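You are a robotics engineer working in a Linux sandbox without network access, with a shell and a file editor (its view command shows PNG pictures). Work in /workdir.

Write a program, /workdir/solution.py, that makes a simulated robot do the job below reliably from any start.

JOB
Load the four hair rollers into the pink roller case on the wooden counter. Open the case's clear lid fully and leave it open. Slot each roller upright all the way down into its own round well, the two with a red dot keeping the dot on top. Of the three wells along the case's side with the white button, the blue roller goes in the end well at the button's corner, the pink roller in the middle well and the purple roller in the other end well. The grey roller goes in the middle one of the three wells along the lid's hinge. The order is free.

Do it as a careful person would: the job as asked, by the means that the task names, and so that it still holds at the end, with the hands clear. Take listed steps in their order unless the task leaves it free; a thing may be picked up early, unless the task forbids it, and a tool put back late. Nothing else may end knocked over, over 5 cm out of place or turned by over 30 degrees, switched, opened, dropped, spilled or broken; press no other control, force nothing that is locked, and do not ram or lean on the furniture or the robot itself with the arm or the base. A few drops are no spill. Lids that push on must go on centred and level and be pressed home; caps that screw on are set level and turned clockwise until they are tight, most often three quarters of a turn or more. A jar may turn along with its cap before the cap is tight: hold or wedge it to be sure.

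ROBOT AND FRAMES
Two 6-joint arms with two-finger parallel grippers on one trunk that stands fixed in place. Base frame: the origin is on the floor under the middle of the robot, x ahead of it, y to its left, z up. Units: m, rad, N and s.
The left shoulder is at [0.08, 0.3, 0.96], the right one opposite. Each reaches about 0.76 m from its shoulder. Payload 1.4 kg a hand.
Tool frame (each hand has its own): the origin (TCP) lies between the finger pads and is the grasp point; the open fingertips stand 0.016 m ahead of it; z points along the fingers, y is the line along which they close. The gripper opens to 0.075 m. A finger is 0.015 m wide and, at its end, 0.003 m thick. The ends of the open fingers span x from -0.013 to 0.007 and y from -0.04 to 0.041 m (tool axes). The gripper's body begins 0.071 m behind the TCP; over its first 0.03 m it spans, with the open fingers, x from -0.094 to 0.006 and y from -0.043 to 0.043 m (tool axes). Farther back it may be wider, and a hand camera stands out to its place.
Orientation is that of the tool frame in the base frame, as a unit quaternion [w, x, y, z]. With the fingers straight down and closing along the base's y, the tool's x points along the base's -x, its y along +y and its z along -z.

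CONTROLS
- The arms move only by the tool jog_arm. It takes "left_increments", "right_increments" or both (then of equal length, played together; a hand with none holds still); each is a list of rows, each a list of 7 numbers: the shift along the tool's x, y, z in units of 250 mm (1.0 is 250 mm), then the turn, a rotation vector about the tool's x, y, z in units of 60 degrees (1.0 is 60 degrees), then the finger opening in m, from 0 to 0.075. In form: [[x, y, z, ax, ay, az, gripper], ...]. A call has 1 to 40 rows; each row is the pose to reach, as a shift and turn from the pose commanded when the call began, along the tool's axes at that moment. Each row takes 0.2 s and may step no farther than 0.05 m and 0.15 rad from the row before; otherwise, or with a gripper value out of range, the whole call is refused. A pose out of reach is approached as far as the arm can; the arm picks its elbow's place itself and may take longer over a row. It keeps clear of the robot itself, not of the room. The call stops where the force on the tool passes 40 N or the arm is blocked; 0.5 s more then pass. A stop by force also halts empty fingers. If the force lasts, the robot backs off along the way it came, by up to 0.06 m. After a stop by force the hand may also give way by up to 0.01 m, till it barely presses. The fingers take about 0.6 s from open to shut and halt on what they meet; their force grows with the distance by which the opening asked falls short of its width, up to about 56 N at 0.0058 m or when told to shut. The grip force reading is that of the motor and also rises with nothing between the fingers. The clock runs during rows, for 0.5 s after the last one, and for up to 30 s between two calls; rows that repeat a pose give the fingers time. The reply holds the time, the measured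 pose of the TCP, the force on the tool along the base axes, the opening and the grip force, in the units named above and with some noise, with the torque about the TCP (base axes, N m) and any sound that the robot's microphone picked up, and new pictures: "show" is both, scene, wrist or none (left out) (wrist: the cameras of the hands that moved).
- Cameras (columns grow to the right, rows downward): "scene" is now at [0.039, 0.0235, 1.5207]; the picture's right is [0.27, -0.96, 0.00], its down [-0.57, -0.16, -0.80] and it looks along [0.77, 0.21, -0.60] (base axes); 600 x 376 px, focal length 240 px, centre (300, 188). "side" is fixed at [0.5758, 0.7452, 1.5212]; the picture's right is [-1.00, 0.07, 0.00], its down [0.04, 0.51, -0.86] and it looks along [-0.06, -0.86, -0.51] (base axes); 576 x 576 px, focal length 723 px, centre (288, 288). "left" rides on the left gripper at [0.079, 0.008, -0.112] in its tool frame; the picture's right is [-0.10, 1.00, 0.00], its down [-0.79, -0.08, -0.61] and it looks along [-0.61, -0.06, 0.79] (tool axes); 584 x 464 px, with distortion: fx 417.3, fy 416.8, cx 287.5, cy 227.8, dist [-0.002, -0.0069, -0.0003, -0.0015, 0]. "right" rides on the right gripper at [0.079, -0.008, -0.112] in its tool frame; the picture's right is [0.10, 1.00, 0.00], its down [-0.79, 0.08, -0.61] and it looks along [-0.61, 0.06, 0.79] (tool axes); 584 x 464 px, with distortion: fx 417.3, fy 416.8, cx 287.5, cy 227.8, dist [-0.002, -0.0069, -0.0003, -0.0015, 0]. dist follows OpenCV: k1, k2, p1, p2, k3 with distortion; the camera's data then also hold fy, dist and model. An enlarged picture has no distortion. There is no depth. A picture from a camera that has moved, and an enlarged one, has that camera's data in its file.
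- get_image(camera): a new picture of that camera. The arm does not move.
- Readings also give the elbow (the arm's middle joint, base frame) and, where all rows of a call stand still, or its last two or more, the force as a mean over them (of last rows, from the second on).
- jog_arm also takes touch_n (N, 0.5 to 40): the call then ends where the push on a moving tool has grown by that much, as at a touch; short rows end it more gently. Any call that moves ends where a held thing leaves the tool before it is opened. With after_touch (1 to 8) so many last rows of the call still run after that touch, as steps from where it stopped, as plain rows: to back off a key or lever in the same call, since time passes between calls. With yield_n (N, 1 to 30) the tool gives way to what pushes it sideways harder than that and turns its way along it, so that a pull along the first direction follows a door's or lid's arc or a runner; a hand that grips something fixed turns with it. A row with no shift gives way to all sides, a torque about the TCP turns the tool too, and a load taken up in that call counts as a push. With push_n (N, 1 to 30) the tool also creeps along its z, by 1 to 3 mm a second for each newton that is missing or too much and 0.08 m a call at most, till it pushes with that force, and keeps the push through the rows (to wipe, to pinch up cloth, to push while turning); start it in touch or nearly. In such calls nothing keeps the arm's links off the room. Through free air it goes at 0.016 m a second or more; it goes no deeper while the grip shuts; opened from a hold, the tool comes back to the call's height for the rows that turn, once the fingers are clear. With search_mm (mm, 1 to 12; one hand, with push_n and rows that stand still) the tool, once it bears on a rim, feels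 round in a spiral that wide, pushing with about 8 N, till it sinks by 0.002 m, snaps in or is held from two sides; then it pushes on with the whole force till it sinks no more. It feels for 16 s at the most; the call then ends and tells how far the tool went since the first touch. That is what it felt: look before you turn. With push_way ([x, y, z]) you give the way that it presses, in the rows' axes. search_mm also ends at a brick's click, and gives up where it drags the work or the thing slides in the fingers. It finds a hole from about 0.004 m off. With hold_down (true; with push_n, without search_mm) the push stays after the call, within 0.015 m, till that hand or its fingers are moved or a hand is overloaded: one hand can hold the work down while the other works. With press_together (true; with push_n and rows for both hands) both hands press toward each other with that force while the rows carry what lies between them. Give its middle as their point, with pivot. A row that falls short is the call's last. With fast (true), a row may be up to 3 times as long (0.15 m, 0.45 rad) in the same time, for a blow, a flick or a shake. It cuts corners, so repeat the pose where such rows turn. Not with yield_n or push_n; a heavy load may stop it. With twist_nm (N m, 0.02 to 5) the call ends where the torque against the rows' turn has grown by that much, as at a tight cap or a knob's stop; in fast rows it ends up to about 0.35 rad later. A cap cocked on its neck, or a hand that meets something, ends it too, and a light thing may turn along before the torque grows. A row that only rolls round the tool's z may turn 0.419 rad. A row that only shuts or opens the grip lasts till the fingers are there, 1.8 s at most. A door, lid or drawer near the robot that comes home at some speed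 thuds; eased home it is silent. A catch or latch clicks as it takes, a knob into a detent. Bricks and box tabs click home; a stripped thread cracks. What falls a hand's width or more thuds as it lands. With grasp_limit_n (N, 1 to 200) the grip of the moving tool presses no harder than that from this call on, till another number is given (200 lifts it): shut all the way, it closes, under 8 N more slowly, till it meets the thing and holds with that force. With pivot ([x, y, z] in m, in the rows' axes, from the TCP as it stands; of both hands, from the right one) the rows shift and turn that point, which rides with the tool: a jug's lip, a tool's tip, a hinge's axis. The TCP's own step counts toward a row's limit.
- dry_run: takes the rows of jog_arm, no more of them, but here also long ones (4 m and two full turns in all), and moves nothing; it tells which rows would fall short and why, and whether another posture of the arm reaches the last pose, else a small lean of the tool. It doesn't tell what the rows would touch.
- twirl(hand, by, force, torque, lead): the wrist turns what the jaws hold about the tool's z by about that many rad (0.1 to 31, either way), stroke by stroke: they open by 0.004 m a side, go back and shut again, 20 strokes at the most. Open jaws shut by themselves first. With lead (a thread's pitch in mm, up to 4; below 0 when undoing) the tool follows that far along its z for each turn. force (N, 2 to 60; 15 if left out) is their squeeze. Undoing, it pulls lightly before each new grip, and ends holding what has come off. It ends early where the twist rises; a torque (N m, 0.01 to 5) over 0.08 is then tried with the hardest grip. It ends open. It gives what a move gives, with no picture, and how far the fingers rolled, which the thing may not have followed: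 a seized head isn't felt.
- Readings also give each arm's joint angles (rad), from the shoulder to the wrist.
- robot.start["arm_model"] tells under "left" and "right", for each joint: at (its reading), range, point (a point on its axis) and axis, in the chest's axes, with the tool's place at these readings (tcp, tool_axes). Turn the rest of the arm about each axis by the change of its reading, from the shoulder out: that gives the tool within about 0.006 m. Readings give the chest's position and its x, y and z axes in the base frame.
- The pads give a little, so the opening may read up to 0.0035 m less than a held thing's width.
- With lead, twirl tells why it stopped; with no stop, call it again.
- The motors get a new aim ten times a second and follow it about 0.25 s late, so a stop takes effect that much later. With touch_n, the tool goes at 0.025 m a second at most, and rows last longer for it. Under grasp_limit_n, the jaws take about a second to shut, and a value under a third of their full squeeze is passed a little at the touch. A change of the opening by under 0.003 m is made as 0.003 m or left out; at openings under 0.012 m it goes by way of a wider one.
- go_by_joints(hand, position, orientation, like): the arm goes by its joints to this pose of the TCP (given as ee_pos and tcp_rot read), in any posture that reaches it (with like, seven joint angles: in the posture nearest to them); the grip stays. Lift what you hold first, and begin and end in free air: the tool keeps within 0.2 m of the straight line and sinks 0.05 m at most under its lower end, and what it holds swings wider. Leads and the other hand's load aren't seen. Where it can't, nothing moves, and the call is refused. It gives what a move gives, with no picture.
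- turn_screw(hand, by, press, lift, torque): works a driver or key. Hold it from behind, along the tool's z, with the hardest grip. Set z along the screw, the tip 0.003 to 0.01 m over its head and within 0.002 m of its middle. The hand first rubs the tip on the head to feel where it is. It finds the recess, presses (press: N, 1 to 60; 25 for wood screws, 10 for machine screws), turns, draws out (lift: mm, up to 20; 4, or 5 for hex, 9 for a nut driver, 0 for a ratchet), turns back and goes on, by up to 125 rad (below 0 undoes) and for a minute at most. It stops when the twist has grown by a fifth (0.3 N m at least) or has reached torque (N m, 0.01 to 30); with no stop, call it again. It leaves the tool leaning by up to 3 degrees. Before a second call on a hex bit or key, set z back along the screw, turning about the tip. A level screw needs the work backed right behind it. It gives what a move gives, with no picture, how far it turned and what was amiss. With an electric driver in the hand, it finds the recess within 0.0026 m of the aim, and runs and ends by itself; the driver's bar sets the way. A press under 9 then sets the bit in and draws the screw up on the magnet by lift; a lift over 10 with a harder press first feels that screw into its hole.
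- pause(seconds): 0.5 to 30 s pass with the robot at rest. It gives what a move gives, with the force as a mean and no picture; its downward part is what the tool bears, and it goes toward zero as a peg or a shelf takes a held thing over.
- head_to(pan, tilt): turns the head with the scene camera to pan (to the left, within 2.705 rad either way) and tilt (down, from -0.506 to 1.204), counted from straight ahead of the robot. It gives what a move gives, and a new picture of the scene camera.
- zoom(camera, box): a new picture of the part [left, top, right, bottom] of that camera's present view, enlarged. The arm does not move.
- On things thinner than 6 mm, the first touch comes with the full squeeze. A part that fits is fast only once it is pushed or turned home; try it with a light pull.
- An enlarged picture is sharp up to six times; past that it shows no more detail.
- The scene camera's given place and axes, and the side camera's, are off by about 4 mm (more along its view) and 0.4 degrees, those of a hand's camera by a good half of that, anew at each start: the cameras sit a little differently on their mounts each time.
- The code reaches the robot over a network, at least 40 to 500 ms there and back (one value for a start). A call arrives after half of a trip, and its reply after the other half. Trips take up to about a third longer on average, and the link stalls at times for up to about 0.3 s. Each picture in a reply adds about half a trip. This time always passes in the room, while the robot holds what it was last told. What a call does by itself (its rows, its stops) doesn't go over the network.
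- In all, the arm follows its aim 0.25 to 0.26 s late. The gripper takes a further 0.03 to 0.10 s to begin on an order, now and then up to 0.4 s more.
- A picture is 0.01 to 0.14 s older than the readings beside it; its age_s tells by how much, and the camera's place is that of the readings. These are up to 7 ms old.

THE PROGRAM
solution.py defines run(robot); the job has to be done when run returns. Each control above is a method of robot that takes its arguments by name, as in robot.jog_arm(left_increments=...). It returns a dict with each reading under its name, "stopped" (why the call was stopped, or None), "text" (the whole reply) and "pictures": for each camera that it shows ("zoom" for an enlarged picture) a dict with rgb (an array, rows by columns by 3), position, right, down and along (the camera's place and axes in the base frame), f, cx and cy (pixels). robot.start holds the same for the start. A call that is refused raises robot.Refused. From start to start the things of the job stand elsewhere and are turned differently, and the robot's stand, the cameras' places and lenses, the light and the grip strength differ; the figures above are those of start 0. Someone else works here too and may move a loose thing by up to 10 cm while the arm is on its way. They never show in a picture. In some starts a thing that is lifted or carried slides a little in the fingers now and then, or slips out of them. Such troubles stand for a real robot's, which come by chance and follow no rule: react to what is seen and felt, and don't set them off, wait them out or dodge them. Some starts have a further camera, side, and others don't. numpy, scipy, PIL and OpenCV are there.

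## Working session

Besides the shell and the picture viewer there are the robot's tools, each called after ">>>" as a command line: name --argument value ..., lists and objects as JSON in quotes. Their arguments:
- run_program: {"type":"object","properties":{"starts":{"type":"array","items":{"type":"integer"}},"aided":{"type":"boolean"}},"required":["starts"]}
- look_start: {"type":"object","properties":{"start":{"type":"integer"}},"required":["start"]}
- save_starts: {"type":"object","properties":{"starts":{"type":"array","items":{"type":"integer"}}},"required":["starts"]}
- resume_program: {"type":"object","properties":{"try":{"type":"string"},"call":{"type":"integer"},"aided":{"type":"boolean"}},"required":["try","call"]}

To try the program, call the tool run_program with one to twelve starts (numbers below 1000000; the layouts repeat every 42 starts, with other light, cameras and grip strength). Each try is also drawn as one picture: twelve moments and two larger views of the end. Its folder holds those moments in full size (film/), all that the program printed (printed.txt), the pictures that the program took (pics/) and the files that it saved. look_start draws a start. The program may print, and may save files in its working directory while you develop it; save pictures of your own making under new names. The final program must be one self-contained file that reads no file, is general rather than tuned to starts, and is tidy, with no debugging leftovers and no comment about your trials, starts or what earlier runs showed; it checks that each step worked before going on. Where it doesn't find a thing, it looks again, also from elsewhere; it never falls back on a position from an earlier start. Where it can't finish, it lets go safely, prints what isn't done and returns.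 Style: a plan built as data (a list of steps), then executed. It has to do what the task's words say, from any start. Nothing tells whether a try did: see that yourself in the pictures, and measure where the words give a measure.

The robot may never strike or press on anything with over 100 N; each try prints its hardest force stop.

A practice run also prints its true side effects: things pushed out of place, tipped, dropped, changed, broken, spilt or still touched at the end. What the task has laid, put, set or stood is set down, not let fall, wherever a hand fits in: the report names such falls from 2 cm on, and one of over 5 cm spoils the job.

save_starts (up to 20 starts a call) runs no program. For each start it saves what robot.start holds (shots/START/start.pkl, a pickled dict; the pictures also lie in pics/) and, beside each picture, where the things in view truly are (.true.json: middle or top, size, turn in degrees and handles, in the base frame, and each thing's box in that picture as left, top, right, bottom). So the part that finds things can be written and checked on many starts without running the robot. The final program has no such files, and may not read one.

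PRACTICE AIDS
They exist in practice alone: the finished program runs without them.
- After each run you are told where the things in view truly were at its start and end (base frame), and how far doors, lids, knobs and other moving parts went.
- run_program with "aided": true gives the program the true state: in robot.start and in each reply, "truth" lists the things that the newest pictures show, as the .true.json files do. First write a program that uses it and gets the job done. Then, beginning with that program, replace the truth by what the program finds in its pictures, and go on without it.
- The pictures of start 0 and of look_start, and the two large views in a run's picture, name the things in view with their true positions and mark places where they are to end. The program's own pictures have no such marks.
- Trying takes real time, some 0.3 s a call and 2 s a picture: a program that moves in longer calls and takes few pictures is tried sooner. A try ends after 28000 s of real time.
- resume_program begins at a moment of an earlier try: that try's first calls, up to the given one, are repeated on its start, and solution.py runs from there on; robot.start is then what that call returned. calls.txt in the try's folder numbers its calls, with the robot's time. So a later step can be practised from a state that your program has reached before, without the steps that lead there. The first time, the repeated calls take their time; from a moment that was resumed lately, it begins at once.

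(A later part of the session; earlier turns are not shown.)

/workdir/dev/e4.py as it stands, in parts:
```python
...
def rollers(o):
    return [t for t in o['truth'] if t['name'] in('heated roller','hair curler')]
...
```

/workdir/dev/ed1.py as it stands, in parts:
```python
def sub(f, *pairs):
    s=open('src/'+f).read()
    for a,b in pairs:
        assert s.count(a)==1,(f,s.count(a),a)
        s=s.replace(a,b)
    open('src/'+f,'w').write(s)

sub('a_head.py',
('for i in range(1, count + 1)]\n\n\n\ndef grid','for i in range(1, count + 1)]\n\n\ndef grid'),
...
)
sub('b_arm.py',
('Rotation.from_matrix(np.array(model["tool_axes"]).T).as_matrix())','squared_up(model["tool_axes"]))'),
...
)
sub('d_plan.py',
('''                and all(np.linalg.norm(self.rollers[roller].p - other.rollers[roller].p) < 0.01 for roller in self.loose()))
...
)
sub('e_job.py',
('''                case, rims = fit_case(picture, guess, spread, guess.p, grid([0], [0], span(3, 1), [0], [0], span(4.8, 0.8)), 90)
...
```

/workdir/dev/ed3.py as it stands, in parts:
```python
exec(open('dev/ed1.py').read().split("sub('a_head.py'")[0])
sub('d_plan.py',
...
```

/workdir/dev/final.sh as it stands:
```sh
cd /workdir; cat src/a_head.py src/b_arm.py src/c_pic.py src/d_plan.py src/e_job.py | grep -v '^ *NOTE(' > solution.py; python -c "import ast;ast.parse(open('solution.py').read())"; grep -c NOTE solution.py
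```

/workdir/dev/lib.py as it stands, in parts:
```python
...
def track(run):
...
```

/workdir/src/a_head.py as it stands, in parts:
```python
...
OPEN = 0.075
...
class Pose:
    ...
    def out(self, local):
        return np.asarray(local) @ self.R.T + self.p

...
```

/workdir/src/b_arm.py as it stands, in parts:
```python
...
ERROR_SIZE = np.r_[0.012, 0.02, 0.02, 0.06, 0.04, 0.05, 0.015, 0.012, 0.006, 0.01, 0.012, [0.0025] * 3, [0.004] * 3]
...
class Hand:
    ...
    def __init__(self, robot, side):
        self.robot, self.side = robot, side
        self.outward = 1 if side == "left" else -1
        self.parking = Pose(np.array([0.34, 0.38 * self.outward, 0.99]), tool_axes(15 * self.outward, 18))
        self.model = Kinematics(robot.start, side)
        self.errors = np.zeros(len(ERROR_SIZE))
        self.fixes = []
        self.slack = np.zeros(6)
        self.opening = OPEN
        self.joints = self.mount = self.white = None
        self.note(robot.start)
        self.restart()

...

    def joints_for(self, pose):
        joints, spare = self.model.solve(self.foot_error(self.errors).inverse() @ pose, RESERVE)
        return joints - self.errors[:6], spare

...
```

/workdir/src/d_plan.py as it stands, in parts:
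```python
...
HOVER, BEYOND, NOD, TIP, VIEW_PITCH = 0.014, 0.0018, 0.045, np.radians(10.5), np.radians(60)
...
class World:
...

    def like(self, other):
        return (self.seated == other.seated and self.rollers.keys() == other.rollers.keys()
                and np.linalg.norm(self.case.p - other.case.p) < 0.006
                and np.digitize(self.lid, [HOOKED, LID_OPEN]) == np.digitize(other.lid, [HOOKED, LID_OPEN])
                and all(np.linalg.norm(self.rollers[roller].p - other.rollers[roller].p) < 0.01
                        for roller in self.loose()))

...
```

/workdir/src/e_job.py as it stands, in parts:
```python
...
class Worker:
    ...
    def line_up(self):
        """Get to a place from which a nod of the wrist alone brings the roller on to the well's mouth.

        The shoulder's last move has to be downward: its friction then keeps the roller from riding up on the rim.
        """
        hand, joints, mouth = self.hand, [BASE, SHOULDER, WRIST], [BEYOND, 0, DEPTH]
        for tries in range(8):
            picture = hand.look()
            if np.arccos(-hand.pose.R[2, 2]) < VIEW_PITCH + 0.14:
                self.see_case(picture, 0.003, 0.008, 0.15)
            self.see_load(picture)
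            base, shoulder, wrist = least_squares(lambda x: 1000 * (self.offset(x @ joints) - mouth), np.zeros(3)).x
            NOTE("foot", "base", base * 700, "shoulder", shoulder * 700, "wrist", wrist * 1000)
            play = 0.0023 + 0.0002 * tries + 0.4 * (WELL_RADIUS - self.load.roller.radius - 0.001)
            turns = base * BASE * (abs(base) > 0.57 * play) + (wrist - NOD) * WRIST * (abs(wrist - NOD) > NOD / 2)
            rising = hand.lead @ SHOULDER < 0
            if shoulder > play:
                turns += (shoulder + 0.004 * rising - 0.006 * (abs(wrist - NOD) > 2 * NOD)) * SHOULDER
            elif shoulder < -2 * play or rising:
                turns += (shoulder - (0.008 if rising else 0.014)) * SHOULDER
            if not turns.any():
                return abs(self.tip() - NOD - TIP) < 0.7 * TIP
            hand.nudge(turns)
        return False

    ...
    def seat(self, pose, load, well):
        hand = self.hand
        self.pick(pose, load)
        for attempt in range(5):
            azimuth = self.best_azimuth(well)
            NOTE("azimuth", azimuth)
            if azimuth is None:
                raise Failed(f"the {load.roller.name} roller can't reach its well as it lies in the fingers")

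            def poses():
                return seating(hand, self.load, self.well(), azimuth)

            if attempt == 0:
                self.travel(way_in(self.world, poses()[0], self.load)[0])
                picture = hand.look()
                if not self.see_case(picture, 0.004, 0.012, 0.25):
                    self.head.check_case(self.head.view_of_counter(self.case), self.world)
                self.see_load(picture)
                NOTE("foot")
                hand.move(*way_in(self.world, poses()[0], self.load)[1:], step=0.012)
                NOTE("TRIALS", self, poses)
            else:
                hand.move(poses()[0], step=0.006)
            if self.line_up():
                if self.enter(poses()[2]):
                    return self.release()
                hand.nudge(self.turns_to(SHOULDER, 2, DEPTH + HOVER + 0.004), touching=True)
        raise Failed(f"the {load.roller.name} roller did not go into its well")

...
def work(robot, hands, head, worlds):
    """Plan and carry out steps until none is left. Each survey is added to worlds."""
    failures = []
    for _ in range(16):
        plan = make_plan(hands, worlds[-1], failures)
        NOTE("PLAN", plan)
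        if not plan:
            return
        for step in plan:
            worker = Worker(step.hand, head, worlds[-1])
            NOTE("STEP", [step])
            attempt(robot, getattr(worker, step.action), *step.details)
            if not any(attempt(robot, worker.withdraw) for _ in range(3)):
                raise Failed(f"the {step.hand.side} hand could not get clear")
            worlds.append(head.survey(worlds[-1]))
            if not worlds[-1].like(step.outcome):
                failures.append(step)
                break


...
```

>>> run_program --starts '[29,30,31]' --aided true

```text
start 29: the program ran to its end; ended at 532 s after 292 calls; force stops 0; side effects: none; picture: runs/030_start29/film.png
truly, at the start (base frame, m): heated roller set lid middle [0.689, -0.06, 0.938], turned to -0.0 degrees (shut 0.0, open 105.0); heated roller middle [0.501, 0.008, 0.88], turned 125.0 degrees; back middle roller well top [0.736, -0.06, 0.885], turned -90.0 degrees; heated roller middle [0.596, 0.1, 0.88], turned 53.0 degrees; front left roller well top [0.684, 0.0, 0.885], turned -90.0 degrees; hair curler middle [0.633, -0.21, 0.88], turned -142.0 degrees; front middle roller well top [0.684, -0.06, 0.885], turned -90.0 degrees; hair curler middle [0.523, -0.171, 0.88], turned -32.0 degrees; front right roller well top [0.684, -0.12, 0.885], turned -90.0 degrees; morning pill organiser Sunday lid middle [0.525, 0.297, 0.872], turned to -0.0 degrees (shut 0.0, open 115.0); morning pill organiser Saturday lid middle [0.524, 0.328, 0.872], turned to -0.0 degrees (shut 0.0, open 115.0); morning pill organiser Friday lid middle [0.523, 0.359, 0.872], turned to -0.0 degrees (shut 0.0, open 115.0); morning pill organiser Thursday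 lid middle [0.522, 0.39, 0.872], turned to -0.0 degrees (shut 0.0, open 115.0); morning pill organiser middle [0.525, 0.39, 0.86], turned -88.0 degrees; morning pill organiser Wednesday lid middle [0.521, 0.421, 0.872], turned to -0.0 degrees (shut 0.0, open 115.0); morning pill organiser Tuesday lid middle [0.52, 0.452, 0.872], turned to -0.0 degrees (shut 0.0, open 115.0)
truly, at the end (base frame, m): heated roller set lid middle [0.772, -0.06, 1.046], turned to 105.0 degrees (shut 0.0, open 105.0); heated roller middle [0.735, -0.06, 0.915], turned 101.0 degrees; back middle roller well top [0.736, -0.06, 0.885], turned -90.0 degrees; heated roller middle [0.684, 0.0, 0.915], turned 61.0 degrees; front left roller well top [0.684, 0.0, 0.885], turned -90.0 degrees; hair curler middle [0.683, -0.061, 0.915], turned -139.0 degrees; front middle roller well top [0.684, -0.06, 0.885], turned -90.0 degrees; hair curler middle [0.683, -0.12, 0.915], turned -53.0 degrees; front right roller well top [0.684, -0.12, 0.885], turned -90.0 degrees; morning pill organiser Thursday lid middle [0.522, 0.39, 0.872], turned to -0.0 degrees (shut 0.0, open 115.0); morning pill organiser Friday lid middle [0.523, 0.359, 0.872], turned to -0.0 degrees (shut 0.0, open 115.0); morning pill organiser Wednesday lid middle [0.521, 0.421, 0.872], turned to -0.0 degrees (shut 0.0, open 115.0); morning pill organiser Saturday lid middle [0.524, 0.328, 0.872], turned to -0.0 degrees (shut 0.0, open 115.0); morning pill organiser middle [0.525, 0.39, 0.86], turned -88.0 degrees; morning pill organiser Tuesday lid middle [0.52, 0.452, 0.872], turned to -0.0 degrees (shut 0.0, open 115.0); morning pill organiser Sunday lid middle [0.525, 0.297, 0.872], turned to -0.0 degrees (shut 0.0, open 115.0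)
truly, parts that move: heated roller set lid turns from 0 (shut) to 105 (open) degrees: -0 at the start, -0 to 105 on the way, 105 at the end; morning pill organiser Sunday lid turns from 0 (shut) to 115 (open) degrees: -0 at the start, -0 to -0 on the way, -0 at the end; morning pill organiser Saturday lid turns from 0 (shut) to 115 (open) degrees: -0 at the start, -0 to -0 on the way, -0 at the end; morning pill organiser Friday lid turns from 0 (shut) to 115 (open) degrees: -0 at the start, -0 to -0 on the way, -0 at the end; morning pill organiser Thursday lid turns from 0 (shut) to 115 (open) degrees: -0 at the start, -0 to -0 on the way, -0 at the end; morning pill organiser Wednesday lid turns from 0 (shut) to 115 (open) degrees: -0 at the start, -0 to -0 on the way, -0 at the end; morning pill organiser Tuesday lid turns from 0 (shut) to 115 (open) degrees: -0 at the start, -0 to -0 on the way, -0 at the end; heated roller set power button slides from 0 (shut) to 3 (open) mm: -0 at the start, -0 to -0 on the way, -0 at the end
let go for practice
let go for practice
Done: the lid is open and each roller is in its well

start 30: the program ran to its end; ended at 418 s after 223 calls; force stops 0; side effects: none; picture: runs/030_start30/film.png
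truly, at the start (base frame, m): heated roller set lid middle [0.689, -0.01, 0.938], turned to -0.0 degrees (shut 0.0, open 105.0); heated roller middle [0.537, 0.012, 0.88], turned 12.0 degrees; back middle roller well top [0.736, -0.01, 0.885], turned -90.0 degrees; heated roller middle [0.573, 0.127, 0.88], turned 147.0 degrees; front left roller well top [0.684, 0.05, 0.885], turned -90.0 degrees; hair curler middle [0.529, -0.138, 0.88], turned -160.0 degrees; front middle roller well top [0.684, -0.01, 0.885], turned -90.0 degrees; hair curler middle [0.589, -0.077, 0.88], turned -16.0 degrees; front right roller well top [0.684, -0.07, 0.885], turned -90.0 degrees; morning pill organiser Sunday lid middle [0.525, 0.347, 0.872], turned to -0.0 degrees (shut 0.0, open 115.0); morning pill organiser Friday lid middle [0.523, 0.409, 0.872], turned to -0.0 degrees (shut 0.0, open 115.0); morning pill organiser Thursday lid middle [0.522, 0.44, 0.872], turned to -0.0 degrees (shut 0.0, open 115.0); morning pill organiser middle [0.525, 0.44, 0.86], turned -88.0 degrees; morning pill organiser Wednesday lid middle [0.521, 0.471, 0.872], turned to -0.0 degrees (shut 0.0, open 115.0); morning pill organiser Tuesday lid middle [0.52, 0.502, 0.872], turned to -0.0 degrees (shut 0.0, open 115.0); saline bottle middle [0.61, 0.44, 0.909], turned -90.0 degrees
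truly, at the end (base frame, m): heated roller set lid middle [0.773, -0.01, 1.046], turned to 105.0 degrees (shut 0.0, open 105.0); heated roller middle [0.736, -0.01, 0.915], turned -16.0 degrees; back middle roller well top [0.736, -0.01, 0.885], turned -90.0 degrees; heated roller middle [0.685, 0.051, 0.915], turned 154.0 degrees; front left roller well top [0.685, 0.05, 0.885], turned -90.0 degrees; hair curler middle [0.687, -0.009, 0.915], turned 176.0 degrees; front middle roller well top [0.684, -0.01, 0.885], turned -90.0 degrees; hair curler middle [0.684, -0.069, 0.915], turned -26.0 degrees; front right roller well top [0.684, -0.07, 0.885], turned -90.0 degrees; morning pill organiser Saturday lid middle [0.524, 0.378, 0.872], turned to -0.0 degrees (shut 0.0, open 115.0); morning pill organiser Friday lid middle [0.523, 0.409, 0.872], turned to -0.0 degrees (shut 0.0, open 115.0); morning pill organiser Sunday lid middle [0.525, 0.347, 0.872], turned to -0.0 degrees (shut 0.0, open 115.0); morning pill organiser Thursday lid middle [0.522, 0.44, 0.872], turned to -0.0 degrees (shut 0.0, open 115.0); morning pill organiser Wednesday lid middle [0.521, 0.471, 0.872], turned to -0.0 degrees (shut 0.0, open 115.0); morning pill organiser middle [0.525, 0.44, 0.86], turned -88.0 degrees; morning pill organiser Tuesday lid middle [0.52, 0.502, 0.872], turned to -0.0 degrees (shut 0.0, open 115.0)
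truly, parts that move: heated roller set lid turns from 0 (shut) to 105 (open) degrees: -0 at the start, -0 to 105 on the way, 105 at the end; morning pill organiser Sunday lid turns from 0 (shut) to 115 (open) degrees: -0 at the start, -0 to -0 on the way, -0 at the end; morning pill organiser Friday lid turns from 0 (shut) to 115 (open) degrees: -0 at the start, -0 to -0 on the way, -0 at the end; morning pill organiser Thursday lid turns from 0 (shut) to 115 (open) degrees: -0 at the start, -0 to -0 on the way, -0 at the end; morning pill organiser Wednesday lid turns from 0 (shut) to 115 (open) degrees: -0 at the start, -0 to -0 on the way, -0 at the end; morning pill organiser Tuesday lid turns from 0 (shut) to 115 (open) degrees: -0 at the start, -0 to -0 on the way, -0 at the end; morning pill organiser Monday lid turns from 0 (shut) to 115 (open) degrees: -0 at the start, -0 to -0 on the way, -0 at the end; morning pill organiser Saturday lid turns from 0 (shut) to 115 (open) degrees: -0 at the start, -0 to -0 on the way, -0 at the end
let go for practice
let go for practice
Done: the lid is open and each roller is in its well

start 31: the program ran to its end; ended at 649 s after 319 calls; force stops 0; side effects: none; picture: runs/030_start31/film.png
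truly, at the start (base frame, m): heated roller set lid middle [0.689, -0.01, 0.938], turned to -0.0 degrees (shut 0.0, open 105.0); heated roller middle [0.523, 0.043, 0.88], turned 108.0 degrees; back middle roller well top [0.736, -0.01, 0.885], turned -90.0 degrees; heated roller middle [0.572, 0.171, 0.88], turned -144.0 degrees; front left roller well top [0.684, 0.05, 0.885], turned -90.0 degrees; hair curler middle [0.583, -0.021, 0.88], turned 31.0 degrees; front middle roller well top [0.684, -0.01, 0.885], turned -90.0 degrees; hair curler middle [0.591, -0.186, 0.88], turned 16.0 degrees; front right roller well top [0.684, -0.07, 0.885], turned -90.0 degrees; morning pill organiser Sunday lid middle [0.525, 0.347, 0.872], turned to -0.0 degrees (shut 0.0, open 115.0); morning pill organiser Saturday lid middle [0.524, 0.378, 0.872], turned to -0.0 degrees (shut 0.0, open 115.0); morning pill organiser Thursday lid middle [0.522, 0.44, 0.872], turned to -0.0 degrees (shut 0.0, open 115.0); morning pill organiser middle [0.525, 0.44, 0.86], turned -88.0 degrees; morning pill organiser Wednesday lid middle [0.521, 0.471, 0.872], turned to -0.0 degrees (shut 0.0, open 115.0); morning pill organiser Tuesday lid middle [0.52, 0.502, 0.872], turned to -0.0 degrees (shut 0.0, open 115.0); morning pill organiser Monday lid middle [0.519, 0.533, 0.872], turned to -0.0 degrees (shut 0.0, open 115.0)
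truly, at the end (base frame, m): heated roller set lid middle [0.772, -0.01, 1.046], turned to 105.0 degrees (shut 0.0, open 105.0); heated roller middle [0.736, -0.01, 0.915], turned 85.0 degrees; back middle roller well top [0.736, -0.01, 0.885], turned -90.0 degrees; heated roller middle [0.684, 0.05, 0.915], turned -143.0 degrees; front left roller well top [0.684, 0.05, 0.885], turned -90.0 degrees; hair curler middle [0.686, -0.009, 0.915], turned 39.0 degrees; front middle roller well top [0.684, -0.01, 0.885], turned -90.0 degrees; hair curler middle [0.685, -0.069, 0.915], turned 45.0 degrees; front right roller well top [0.684, -0.07, 0.885], turned -90.0 degrees; morning pill organiser Saturday lid middle [0.524, 0.378, 0.872], turned to -0.0 degrees (shut 0.0, open 115.0); morning pill organiser Friday lid middle [0.523, 0.409, 0.872], turned to -0.0 degrees (shut 0.0, open 115.0); morning pill organiser Sunday lid middle [0.525, 0.347, 0.872], turned to -0.0 degrees (shut 0.0, open 115.0); morning pill organiser Thursday lid middle [0.522, 0.44, 0.872], turned to -0.0 degrees (shut 0.0, open 115.0); morning pill organiser Wednesday lid middle [0.521, 0.471, 0.872], turned to -0.0 degrees (shut 0.0, open 115.0); morning pill organiser middle [0.525, 0.44, 0.86], turned -88.0 degrees; saline cap middle [0.61, 0.44, 0.972], turned -90.0 degrees
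truly, parts that move: heated roller set lid turns from 0 (shut) to 105 (open) degrees: -0 at the start, -0 to 105 on the way, 105 at the end; morning pill organiser Sunday lid turns from 0 (shut) to 115 (open) degrees: -0 at the start, -0 to -0 on the way, -0 at the end; morning pill organiser Saturday lid turns from 0 (shut) to 115 (open) degrees: -0 at the start, -0 to -0 on the way, -0 at the end; morning pill organiser Thursday lid turns from 0 (shut) to 115 (open) degrees: -0 at the start, -0 to -0 on the way, -0 at the end; morning pill organiser Wednesday lid turns from 0 (shut) to 115 (open) degrees: -0 at the start, -0 to -0 on the way, -0 at the end; morning pill organiser Tuesday lid turns from 0 (shut) to 115 (open) degrees: -0 at the start, -0 to -0 on the way, -0 at the end; morning pill organiser Monday lid turns from 0 (shut) to 115 (open) degrees: -0 at the start, -0 to -0 on the way, -0 at the end; morning pill organiser Friday lid turns from 0 (shut) to 115 (open) degrees: -0 at the start, -0 to -0 on the way, -0 at the end
let go for practice
Done: the lid is open and each roller is in its well
```

```bash
cd /workdir && for r in runs/030_*; do echo "== $r"; grep -E "PLAN|FAILED|DROP|found|gap|askew|Error|line " $r/out.txt | tail -n +6 | cut -c1-200; done
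```

```text
== runs/030_start29
[34] PLAN (hook_lid:r push_lid:r seat:r:grey63 seat:r:pink52 seat:r:blue52 seat:l:purple55) 
[73] gap 34.8 
[79] DROP grey (([0.490 0.031 0.880] 0) ([0.596 0.100 0.880] 0) ([0.633 -0.210 0.880] 0) ([0.523 -0.171 0.880] 0)) 
[79] FAILED let go for practice 
[84] found grey 0.877 ([0.485 0.033 0.885] [-0.015 -0.001 1.000]) 
[84] PLAN (seat:r:grey63 seat:r:pink52 seat:r:blue52 seat:l:purple55) 
[92] gap 35.1 
[130] gap 29.0 
[139] DROP pink (([0.735 -0.060 0.915] 0) ([0.596 0.100 0.880] 0) ([0.519 0.026 0.864] 90) ([0.523 -0.171 0.880] 0)) 
[139] FAILED let go for practice 
[144] found pink 0.954 ([0.515 0.027 0.868] [-0.988 0.152 0.011]) 
[144] PLAN (set_aside:l:pink-45) 
[152] gap 27.0 
[165] found pink 0.920 ([0.528 0.020 0.884] [-0.010 -0.001 1.000]) 
[165] PLAN (seat:r:blue49 seat:l:pink63 seat:l:purple55) 
[173] gap 32.5 
[208] gap 28.7 
[238] gap 33.9 
[292] PLAN () 
== runs/030_start30
[34] PLAN (hook_lid:r push_lid:r seat:l:grey69 seat:r:blue49 seat:l:pink58 seat:l:purple49) 
[73] gap 33.9 
[79] DROP grey (([0.567 0.026 0.880] 0) ([0.573 0.127 0.880] 0) ([0.529 -0.138 0.880] 0) ([0.589 -0.077 0.880] 0)) 
[79] FAILED let go for practice 
[84] found grey 0.854 ([0.569 0.026 0.877] [-0.003 -0.006 1.000]) 
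[84] PLAN (seat:r:grey69 seat:r:pink55 seat:r:blue46 seat:l:purple49) 
[92] gap 34.3 
[137] gap 28.9 
[173] gap 31.2 
[182] DROP blue (([0.736 -0.010 0.915] 0) ([0.573 0.127 0.880] 0) ([0.687 -0.009 0.915] 0) ([0.684 -0.069 0.915] 0)) 
[182] FAILED let go for practice 
[196] gap 34.3 
[223] PLAN () 
== runs/030_start31
[34] PLAN (set_aside:r:pink46 hook_lid:r push_lid:r seat:r:grey67 seat:l:purple52 seat:r:pink55 seat:r:blue49) 
[42] gap 29.0 
[55] found pink 0.893 ([0.532 -0.131 0.886] [-0.007 0.005 1.000]) 
[94] gap 34.7 
[100] DROP grey (([0.532 0.029 0.880] 0) ([0.572 0.171 0.880] 0) ([0.530 -0.128 0.880] 0) ([0.591 -0.186 0.880] 0)) 
[100] FAILED let go for practice 
[105] found grey 0.855 ([0.532 0.026 0.887] [-0.015 0.000 1.000]) 
[105] PLAN (seat:r:grey67 seat:l:purple52 seat:r:pink55 seat:r:blue49) 
[113] gap 34.3 
[213] gap 34.7 
[250] gap 29.0 
[285] gap 32.5 
[319] PLAN () 
```

```bash
cd /workdir && awk -F'[][]' '$2>=113 && $2<=206' runs/030_start31/out.txt | grep -E "foot|azimuth" | cut -c1-130; echo; awk -F'[][]' '$2>=238 && $2<=292' runs/030_start29/out.txt | grep -E "foot|azimuth" | cut -c1-130
```

```text
[115] azimuth 15.0 
[117] foot [-147.6 12.6 46.1]  err [-0.093 -0.193 0.116] tilt 7
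[119] foot [-75.8 -1.3 42.7] base -1.7 shoulder 129.4 wrist -495.5  err [0.367 -0.294 0.895] tilt 7
[121] foot [0.1 -0.6 16.1] base 0.491 shoulder -3.5 wrist -9.6  err [-0.719 -0.622 0.626] tilt 11
[123] foot [0.4 -0.6 16.6] base 0.474 shoulder -3.3 wrist -8.3  err [-0.690 -0.691 0.385] tilt 7
[125] foot [0.2 -0.5 17.4] base 0.399 shoulder -1.9 wrist -10.9  err [0.2 -0.6 1.3] tilt 5
[127] foot [0.1 -0.2 22.6] base 0.142 shoulder 4.1 wrist -15.5  err [0.1 -0.9 1.5] tilt 2
[129] foot [15.7 0.4 57.9] base 0.530 shoulder 4.8 wrist 125.6  err [-0.579 -0.787 0.457] tilt 9
[131] foot [8.8 -0.8 37.4] base 1.2 shoulder 0.969 wrist 59.3  err [-0.590 -0.712 0.219] tilt 5
[131] azimuth 7.0 
[133] foot [-111.2 -10.9 57.3] base 1.9 shoulder 224.5 wrist -841.7  err [0.2 0.2 1.3] tilt 19
[136] foot [5.8 1.7 42.5] base -1.0 shoulder 9.3 wrist 44.0  err [0.071 0.234 -0.326] tilt 14
[138] foot [6.0 1.6 32.6] base -1.0 shoulder -2.3 wrist 52.6  err [0.345 0.120 -1.095] tilt 13
[139] foot [4.3 1.4 26.3] draw [0.1 -1.7 -0.6 -10.4 0.6 -0.7] 
[140] foot [3.2 1.3 21.8] draw [-0.4 -3.6 0.8 -0.7 0.6 1.1] 
[141] foot [2.7 1.3 21.1] draw [-0.7 -2.7 -0.9 22.0 -1.1 1.3] 
[142] foot [2.0 1.3 19.5] draw [0.3 -1.9 -0.8 38.3 0.0 0.8] 
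[143] foot [1.8 1.1 18.9] draw [-1.3 -2.8 3.2 55.4 -4.3 1.7] 
[144] foot [1.6 1.4 19.1] draw [0.6 -1.5 6.3 64.3 0.6 2.5] 
[145] foot [1.5 1.4 19.0] draw [-0.3 -1.5 12.3 70.1 -1.5 1.3] 
[146] foot [1.2 1.4 18.9] draw [0.5 -0.3 11.0 86.6 0.7 2.1] 
[147] foot [1.3 0.9 18.4] sink 
[148] foot [1.1 0.8 17.9] sink 
[149] foot [1.2 -0.1 17.5] sink 
[150] foot [2.2 -0.6 20.0] floor 
[152] foot [2.2 -0.7 20.8] entered 4.3  err [0.357 -0.489 -0.275] tilt 4
[153] azimuth 7.0 
[155] foot [-113.4 -12.5 40.7] base 2.3 shoulder 202.0 wrist -818.6  err [-1.8 0.8 1.1] tilt 13
[158] foot [9.1 0.7 45.1] base 0.244 shoulder 2.8 wrist 80.1  err [-1.4 1.1 -0.9] tilt 22
[160] foot [7.0 0.4 34.0] base 0.209 shoulder -2.0 wrist 56.3  err [-1.5 1.5 -1.6] tilt 20
[161] foot [4.3 0.2 26.0] draw [-0.1 -1.2 -0.2 -3.3 1.6 0.2] 
[162] foot [2.3 -0.1 20.0] draw [-0.0 -2.8 2.4 -2.5 2.2 -1.2] 
[163] foot [2.2 0.0 19.8] draw [-0.2 -2.5 4.2 17.2 3.5 -1.0] 
[164] foot [1.9 -0.1 19.1] draw [-0.1 -2.7 3.3 41.6 3.5 1.1] 
[165] foot [1.7 0.5 18.9] draw [0.3 -1.6 3.6 55.3 6.8 -0.1] 
[166] foot [1.7 0.4 18.8] draw [0.2 -2.1 7.5 66.6 6.7 1.4] 
[167] foot [1.6 0.2 18.7] draw [-0.1 -2.7 13.3 74.7 2.4 0.7] 
[168] foot [1.3 0.5 18.5] draw [-0.7 -2.2 14.4 88.0 3.2 0.8] 
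[169] foot [1.0 0.5 18.4] sink 
[170] foot [0.4 -0.2 17.7] sink 
[171] foot [0.5 -0.0 17.3] sink 
[172] foot [6.7 0.4 21.1] floor 
[174] foot [7.9 1.0 21.7] entered 8.7  err [-0.846 0.476 -0.636] tilt 9
[175] azimuth 15.0 
[177] foot [-95.8 -2.6 35.8] base -1.5 shoulder 148.5 wrist -602.2  err [-1.5 0.6 0.9] tilt 8
[179] foot [9.0 -0.0 42.2] base 0.500 shoulder 6.4 wrist 54.1  err [-1.239 1.086 -1.099] tilt 18
[181] foot [11.0 0.0 39.6] base 0.509 shoulder -1.0 wrist 74.2  err [-0.9 1.6 -0.9] tilt 18
[183] foot [6.2 -0.5 27.3] base 0.663 shoulder -3.5 wrist 35.5  err [-1.288 0.925 -0.862] tilt 16
[184] foot [3.6 -0.8 21.9] draw [1.2 -0.9 2.2 1.8 3.5 -2.0] 
[185] foot [3.1 -0.9 21.1] draw [0.8 -0.5 1.2 24.2 3.0 -0.2] 
[186] foot [3.0 -0.9 20.7] draw [1.0 -0.8 2.0 47.2 3.5 -0.6] 
[187] foot [2.5 -0.6 20.4] draw [1.2 -1.2 7.2 54.6 5.3 -0.8] 
[188] foot [2.1 -0.6 20.4] draw [0.5 -0.5 8.8 67.2 3.3 -0.5] 
[189] foot [1.2 -0.3 20.1] draw [1.2 0.1 15.3 69.4 7.0 0.1] 
[190] foot [-1.2 -0.2 16.3] draw [0.2 2.3 10.3 75.7 8.4 -2.9] 
[191] foot [-1.1 0.1 15.4] sink 
[192] foot [-0.8 0.1 14.7] sink 
[193] foot [-0.5 0.3 14.1] sink 
[194] foot [0.2 1.7 12.9] floor 
[195] foot [0.2 1.8 12.3] sink 
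[196] foot [-0.1 2.1 11.5] sink 
[197] foot [0.9 2.4 10.0] sink 
[199] foot [-0.9 3.0 10.9] entered 5.5  err [-1.3 2.8 -0.2] tilt 7

[240] azimuth -17.7 
[242] foot [-86.8 -10.9 45.6]  err [0.791 -0.765 0.632] tilt 5
[244] foot [-27.0 -1.2 42.2] base -1.9 shoulder 56.0 wrist -161.7  err [0.2 -0.8 1.3] tilt 6
[246] foot [9.4 2.0 28.9] base 2.3 shoulder -2.4 wrist 42.4  err [0.603 0.587 1.174] tilt 13
[248] foot [9.3 0.2 28.0] base 0.492 shoulder -3.0 wrist 41.5  err [0.5 -1.2 1.3] tilt 13
[249] foot [6.2 -1.0 22.9] draw [-2.1 0.8 -8.5 1.3 0.3 2.0] 
[250] foot [4.6 -1.1 23.3] draw [-2.5 2.3 -3.2 11.7 1.6 4.1] 
[251] foot [3.6 -0.9 22.8] draw [-2.2 1.6 1.8 25.9 2.5 5.2] 
[252] foot [2.3 -0.9 21.7] draw [-2.4 3.7 -2.2 48.1 1.5 4.9] 
[253] foot [-0.3 -0.8 19.0] draw [-2.2 4.3 -2.7 52.4 1.3 4.9] 
[254] foot [-0.7 -0.9 19.0] draw [-2.6 3.0 2.1 63.7 -0.4 4.9] 
[255] foot [-0.6 -1.1 18.5] sink 
[256] foot [-0.2 -0.7 15.3] sink 
[257] foot [-0.3 -1.0 14.9] sink 
[258] foot [0.6 -0.2 15.6] floor 
[259] foot [0.5 -0.3 14.8] sink 
[260] foot [0.4 0.5 13.9] sink 
[261] foot [0.5 0.5 13.4] sink 
[263] foot [0.4 -0.1 15.6] entered 7.8  err [-0.2 -0.0 1.4] tilt 8
[264] azimuth -17.7 
[266] foot [-32.0 -1.4 34.5] base -2.4 shoulder 53.4 wrist -187.2  err [-0.216 -0.972 0.491] tilt 5
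[268] foot [9.5 -1.5 39.9] base -1.1 shoulder 9.4 wrist 40.0  err [0.181 0.635 -0.017] tilt 14
[270] foot [10.1 -1.1 30.1] base -0.844 shoulder -2.2 wrist 46.7  err [0.125 0.606 0.284] tilt 14
[271] foot [6.6 -0.9 25.1] draw [-0.2 -2.5 3.4 -13.5 -1.7 1.6] 
[272] foot [3.0 -0.6 21.0] draw [-0.1 -2.3 4.1 -9.4 -1.4 2.6] 
[273] foot [0.7 -0.2 19.6] draw [0.6 -1.6 7.6 -0.6 0.6 2.3] 
[274] foot [-0.2 -0.2 18.0] draw [0.2 -3.3 9.5 18.2 0.4 3.2] 
[275] foot [-0.4 -0.2 17.5] draw [-0.0 -7.1 18.8 33.0 -0.8 2.9] 
[276] foot [-0.7 -0.1 18.0] draw [0.1 -6.8 21.5 53.4 -0.2 2.5] 
[277] foot [-0.6 -0.5 17.3] draw [0.7 -6.8 18.6 74.7 3.0 3.4] 
[278] foot [-0.8 -0.5 16.4] sink 
[279] foot [-0.6 -0.8 14.3] sink 
[280] foot [-0.7 -0.6 13.8] sink 
[281] foot [0.6 -1.2 14.0] floor 
[282] foot [0.7 -1.1 13.3] sink 
[283] foot [0.9 -0.9 12.6] sink 
[284] foot [0.6 -1.4 12.1] sink 
[286] foot [0.5 -1.5 13.6] entered 6.7  err [0.3 -1.3 0.4] tilt 7
```

```bash
cd /workdir && cat > dev/t36.py <<'EOF'
exec(open('dev/lib.py').read())
import re
for r in sorted(glob.glob('runs/02[489]_*')+glob.glob('runs/030_*')):
    L=[l for l in open(r+'/out.txt') if 'foot' in l or 'STEP' in l]
    st,tr=track(r); side=None
    for a,b in zip(L,L[1:]):
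        if 'STEP' in a: side={'l':'left','r':'right'}[a.split(':')[1][0]]
        m=re.search(r'\[(\d+)\] foot \[(.*?)\] base (\S+) shoulder (\S+) wrist (\S+)',a); n=re.search(r'\[(\d+)\] foot \[(.*?)\] base (\S+) shoulder (\S+) wrist (\S+)',b)
        if m and n and float(m[5])<-300:
            rec=tr[side][1]; e=[x for x in rec if int(m[1])<x['i']<int(n[1])]; e0=[x for x in rec if x['i']<int(m[1])][-1]
            print(r[5:],side[0],m[1],'sh',m[4],'wr',m[5],'->',n[2],'sh',n[4],'wr',n[5],'rows',len(e[0]['path']),'lag0',((e0['path'][-1]-e0['q'])*1000).round()[[1,2,3]],'lag',((e[-1]['path'][-1]-e[-1]['q'])*1000).round()[[1,2,3]],'elbow moved %.0f'%((e[-1]['q']-e0['q'])[2]*1000))
EOF
python dev/t36.py
```

```text
024_start1 r 100 sh 121.6 wr -462.2 -> 5.9 -1.0 26.3 sh -3.1 wr 31.5 rows 29 lag0 [  4.   4. -18.] lag [ 17.  -6. -12.] elbow moved 10
024_start1 r 119 sh 136.8 wr -532.6 -> 8.4 -0.6 38.7 sh 4.0 wr 50.8 rows 33 lag0 [-14. -17.  14.] lag [ 12.  -2. -16.] elbow moved -16
024_start12 r 79 sh 124.3 wr -484.1 -> 5.6 -3.7 31.6 sh 2.9 wr 27.3 rows 30 lag0 [ 9. -9.  0.] lag [ 11.   1. -24.] elbow moved -10
024_start13 r 152 sh 113.5 wr -431.3 -> 5.0 -2.7 35.2 sh 8.6 wr 19.9 rows 28 lag0 [  4.  22. -25.] lag [ 12.   7. -26.] elbow moved 15
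024_start14 r 79 sh 115.2 wr -444.6 -> 8.3 -0.7 35.9 sh 3.4 wr 44.3 rows 28 lag0 [ 17. -12.  -2.] lag [12. -5. -8.] elbow moved -7
024_start15 l 80 sh 115.7 wr -470.2 -> 6.3 -0.3 30.7 sh 0.666 wr 33.2 rows 30 lag0 [-15.  -0.  -6.] lag [ 13.  -4. -16.] elbow moved 4
024_start16 r 88 sh 109.3 wr -426.6 -> 7.6 0.4 33.0 sh 1.3 wr 40.3 rows 28 lag0 [  4.   8. -11.] lag [ 15.  -3. -19.] elbow moved 11
024_start17 r 80 sh 116.3 wr -466.7 -> 5.0 -1.6 28.8 sh 1.2 wr 23.3 rows 30 lag0 [ -6.  -1. -10.] lag [ 11.  -6. -17.] elbow moved 5
028_start19 r 79 sh 92.1 wr -360.9 -> 5.1 -1.5 26.5 sh -0.055 wr 21.0 rows 24 lag0 [  3.  20. -22.] lag [  6.   4. -27.] elbow moved 16
028_start19 l 151 sh 109.7 wr -412.8 -> 6.4 0.7 33.2 sh 4.0 wr 29.7 rows 27 lag0 [15.  1. -5.] lag [ 19.  -3. -18.] elbow moved 4
028_start21 r 79 sh 116.6 wr -491.0 -> 6.3 -0.1 31.4 sh 1.8 wr 32.7 rows 31 lag0 [ -3.  12. -17.] lag [  5.   1. -20.] elbow moved 11
028_start22 r 79 sh 98.6 wr -403.4 -> 5.6 -1.6 35.2 sh 7.6 wr 22.5 rows 26 lag0 [-3.  1. -5.] lag [ 16.  -6. -23.] elbow moved 7
028_start23 r 80 sh 92.8 wr -355.5 -> 6.4 -1.6 29.4 sh 0.561 wr 29.8 rows 24 lag0 [ 12.   4. -16.] lag [ 12.  -7. -17.] elbow moved 11
028_start24 l 79 sh 120.3 wr -490.0 -> 5.6 0.3 28.8 sh -0.269 wr 29.5 rows 31 lag0 [-13.  -1.  -8.] lag [ 13.  -6. -18.] elbow moved 5
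028_start25 r 79 sh 95.3 wr -355.1 -> 5.0 -3.9 31.7 sh 5.5 wr 18.2 rows 24 lag0 [ 13.   8. -14.] lag [ 17.  -7. -19.] elbow moved 14
028_start25 r 99 sh 89.9 wr -349.4 -> 8.4 1.6 33.5 sh 2.1 wr 41.8 rows 24 lag0 [-13.  -9.   0.] lag [ 14.  -9. -16.] elbow moved 0
029_start26 l 98 sh 133.2 wr -513.6 -> 9.4 -0.5 44.8 sh 9.1 wr 55.0 rows 32 lag0 [ 14. -18.   4.] lag [ 15.  -2. -16.] elbow moved -16
029_start26 r 158 sh 112.3 wr -425.6 -> 8.4 0.9 32.9 sh -0.275 wr 46.8 rows 28 lag0 [  5.   8. -15.] lag [ 7. -0. -9.] elbow moved 8
029_start27 r 98 sh 96.3 wr -399.5 -> 7.7 -2.1 33.6 sh 3.1 wr 38.7 rows 26 lag0 [  4.   8. -19.] lag [ 14.  -5. -11.] elbow moved 13
029_start27 l 213 sh 109.6 wr -409.9 -> 7.6 2.5 31.6 sh -0.019 wr 40.4 rows 27 lag0 [18. -8.  3.] lag [17. -7. -5.] elbow moved -1
029_start28 l 120 sh 110.0 wr -440.8 -> 6.6 0.2 34.6 sh 5.3 wr 31.5 rows 28 lag0 [  4.  14. -19.] lag [  9.   1. -17.] elbow moved 13
030_start29 r 98 sh 103.8 wr -406.0 -> 3.5 -0.0 30.9 sh 7.1 wr 8.8 rows 27 lag0 [  6.  14. -22.] lag [ 15.  -9. -26.] elbow moved 23
030_start29 l 214 sh 100.1 wr -378.3 -> 6.3 1.3 33.8 sh 5.4 wr 27.0 rows 25 lag0 [ 6. -2.  2.] lag [ 13.   6. -26.] elbow moved -8
030_start30 r 98 sh 115.1 wr -505.6 -> 5.6 -2.6 29.8 sh 1.4 wr 28.2 rows 32 lag0 [-20.   7. -17.] lag [  9.  -0. -24.] elbow moved 7
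030_start31 r 119 sh 129.4 wr -495.5 -> 0.1 -0.6 16.1 sh -3.5 wr -9.6 rows 31 lag0 [  6.  15. -18.] lag [ 28.   0. -70.] elbow moved 14
030_start31 r 133 sh 224.5 wr -841.7 -> 5.8 1.7 42.5 sh 9.3 wr 44.0 rows 41 lag0 [-21.  -9.   6.] lag [ 14.  -0. -19.] elbow moved -9
030_start31 r 155 sh 202.0 wr -818.6 -> 9.1 0.7 45.1 sh 2.8 wr 80.1 rows 41 lag0 [-20. -15.   4.] lag [ 15.  -5. -17.] elbow moved -11
030_start31 r 177 sh 148.5 wr -602.2 -> 9.0 -0.0 42.2 sh 6.4 wr 54.1 rows 36 lag0 [-22.  -7.  -3.] lag [ 13.  -1. -25.] elbow moved -6
```

```bash
cd /workdir && cat > dev/ed4.py <<'EOF'
exec(open('dev/ed1.py').read().split("sub('a_head.py'")[0])
sub('b_arm.py',
('''    def joints_for(self, pose):
''','''    def forget(self):
        self.errors, self.fixes = np.zeros(len(ERROR_SIZE)), []

    def joints_for(self, pose):
'''),
('''        self.errors = np.zeros(len(ERROR_SIZE))
        self.fixes = []
        self.slack = np.zeros(6)
        self.opening = OPEN
        self.joints = self.mount = self.white = None
''','''        self.slack = np.zeros(6)
        self.opening = OPEN
        self.joints = self.mount = self.white = None
        self.forget()
'''),
)
sub('d_plan.py',
('''    def like(self, other):
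        return (self.seated == other.seated and self.rollers.keys() == other.rollers.keys()
                and np.linalg.norm(self.case.p - other.case.p) < 0.006
''','''    def same_case(self, other):
        return np.linalg.norm(self.case.p - other.case.p) < 0.006

    def like(self, other):
        return (self.same_case(other) and self.seated == other.seated and self.rollers.keys() == other.rollers.keys()
'''),
)
sub('e_job.py',
('0.006 * (abs(wrist - NOD) > 2 * NOD)','0.014 * (abs(wrist - NOD) > 2 * NOD)'),
('''        for attempt in range(5):
''','''        for tries in range(5):
'''),
('if attempt == 0:','if tries == 0:'),
('''            if not worlds[-1].like(step.outcome):
''','''            if step.action == "calibrate" and not worlds[-1].same_case(step.outcome):
                step.hand.forget()
            if not worlds[-1].like(step.outcome):
'''),
)
EOF
python dev/ed4.py && sh dev/final.sh && python - <<'EOF'
import ast,re,collections
src=open('/workdir/solution.py').read(); t=ast.parse(src)
words=collections.Counter(re.findall(r'[A-Za-z_]\w*',src))
defs=[n.name for n in ast.walk(t) if isinstance(n,(ast.FunctionDef,ast.ClassDef))]
tops=[x.id for n in ast.walk(t) if isinstance(n,ast.Assign) for tg in n.targets for x in ast.walk(tg) if isinstance(x,ast.Name)]
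imps=[a.asname or a.name for n in t.body if isinstance(n,(ast.Import,ast.ImportFrom)) for a in n.names]
print('once:',[w for w in set(defs+tops+imps) if words[w]<2])
for f in ast.walk(t):
    if isinstance(f,ast.FunctionDef):
        st={x.id for x in ast.walk(f) if isinstance(x,ast.Name) and isinstance(x.ctx,ast.Store)}|{a.arg for a in f.args.args}
        ld={x.id for x in ast.walk(f) if isinstance(x,ast.Name) and isinstance(x.ctx,ast.Load)}
        u=[v for v in st-ld if not v.startswith('_') and v!='self']
        if u: print(f.name,u)
print(len(src.splitlines()),max(map(len,src.splitlines())), 'open(' in src, 'truth' in src)
EOF
sed -n '/^def attempt/,$p' solution.py
```

```text
0
def attempt(robot, action, *details):
    """Run one action; tells whether it went well, and prints why not."""
    try:
        action(*details)
        return True
    except (Failed, robot.Refused) as trouble:
        print(trouble)
        return False


def make_plan(hands, world, failures):
    """The list of steps that is left to do: calibrating comes first, and tight ways only where there is no other."""
    plan = [Step("calibrate", hand, (), world) for hand in hands if len(hand.fixes) < 3]
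    for leeway in LEEWAYS:
        plan = plan or Planner(hands, failures, leeway).plan(world)
    return plan


def work(robot, hands, head, worlds):
    """Plan and carry out steps until none is left. Each survey is added to worlds."""
    failures = []
    for _ in range(16):
        plan = make_plan(hands, worlds[-1], failures)
        if not plan:
            return
        for step in plan:
            worker = Worker(step.hand, head, worlds[-1])
            attempt(robot, getattr(worker, step.action), *step.details)
            if not any(attempt(robot, worker.withdraw) for _ in range(3)):
                raise Failed(f"the {step.hand.side} hand could not get clear")
            worlds.append(head.survey(worlds[-1]))
            if step.action == "calibrate" and not worlds[-1].same_case(step.outcome):
                step.hand.forget()
            if not worlds[-1].like(step.outcome):
                failures.append(step)
                break


def run(robot):
    hands = [Hand(robot, side) for side in ("left", "right")]
    head, worlds = Head(robot, hands), []
    for hand in hands:
        attempt(robot, hand.move, hand.parking)
    if attempt(robot, lambda: worlds.append(head.survey())):
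        attempt(robot, work, robot, hands, head, worlds)
    lid, seated = (worlds[-1].lid, worlds[-1].seated) if worlds else (0.0, ())
    undone = [f"the {roller.name} roller is not in its well" for roller in ROLLERS if roller not in seated]
    if lid < LID_OPEN:
        undone.append("the lid is not fully open")
    print("Not done: " + "; ".join(undone) if undone else "Done: the lid is open and each roller is in its well")
```

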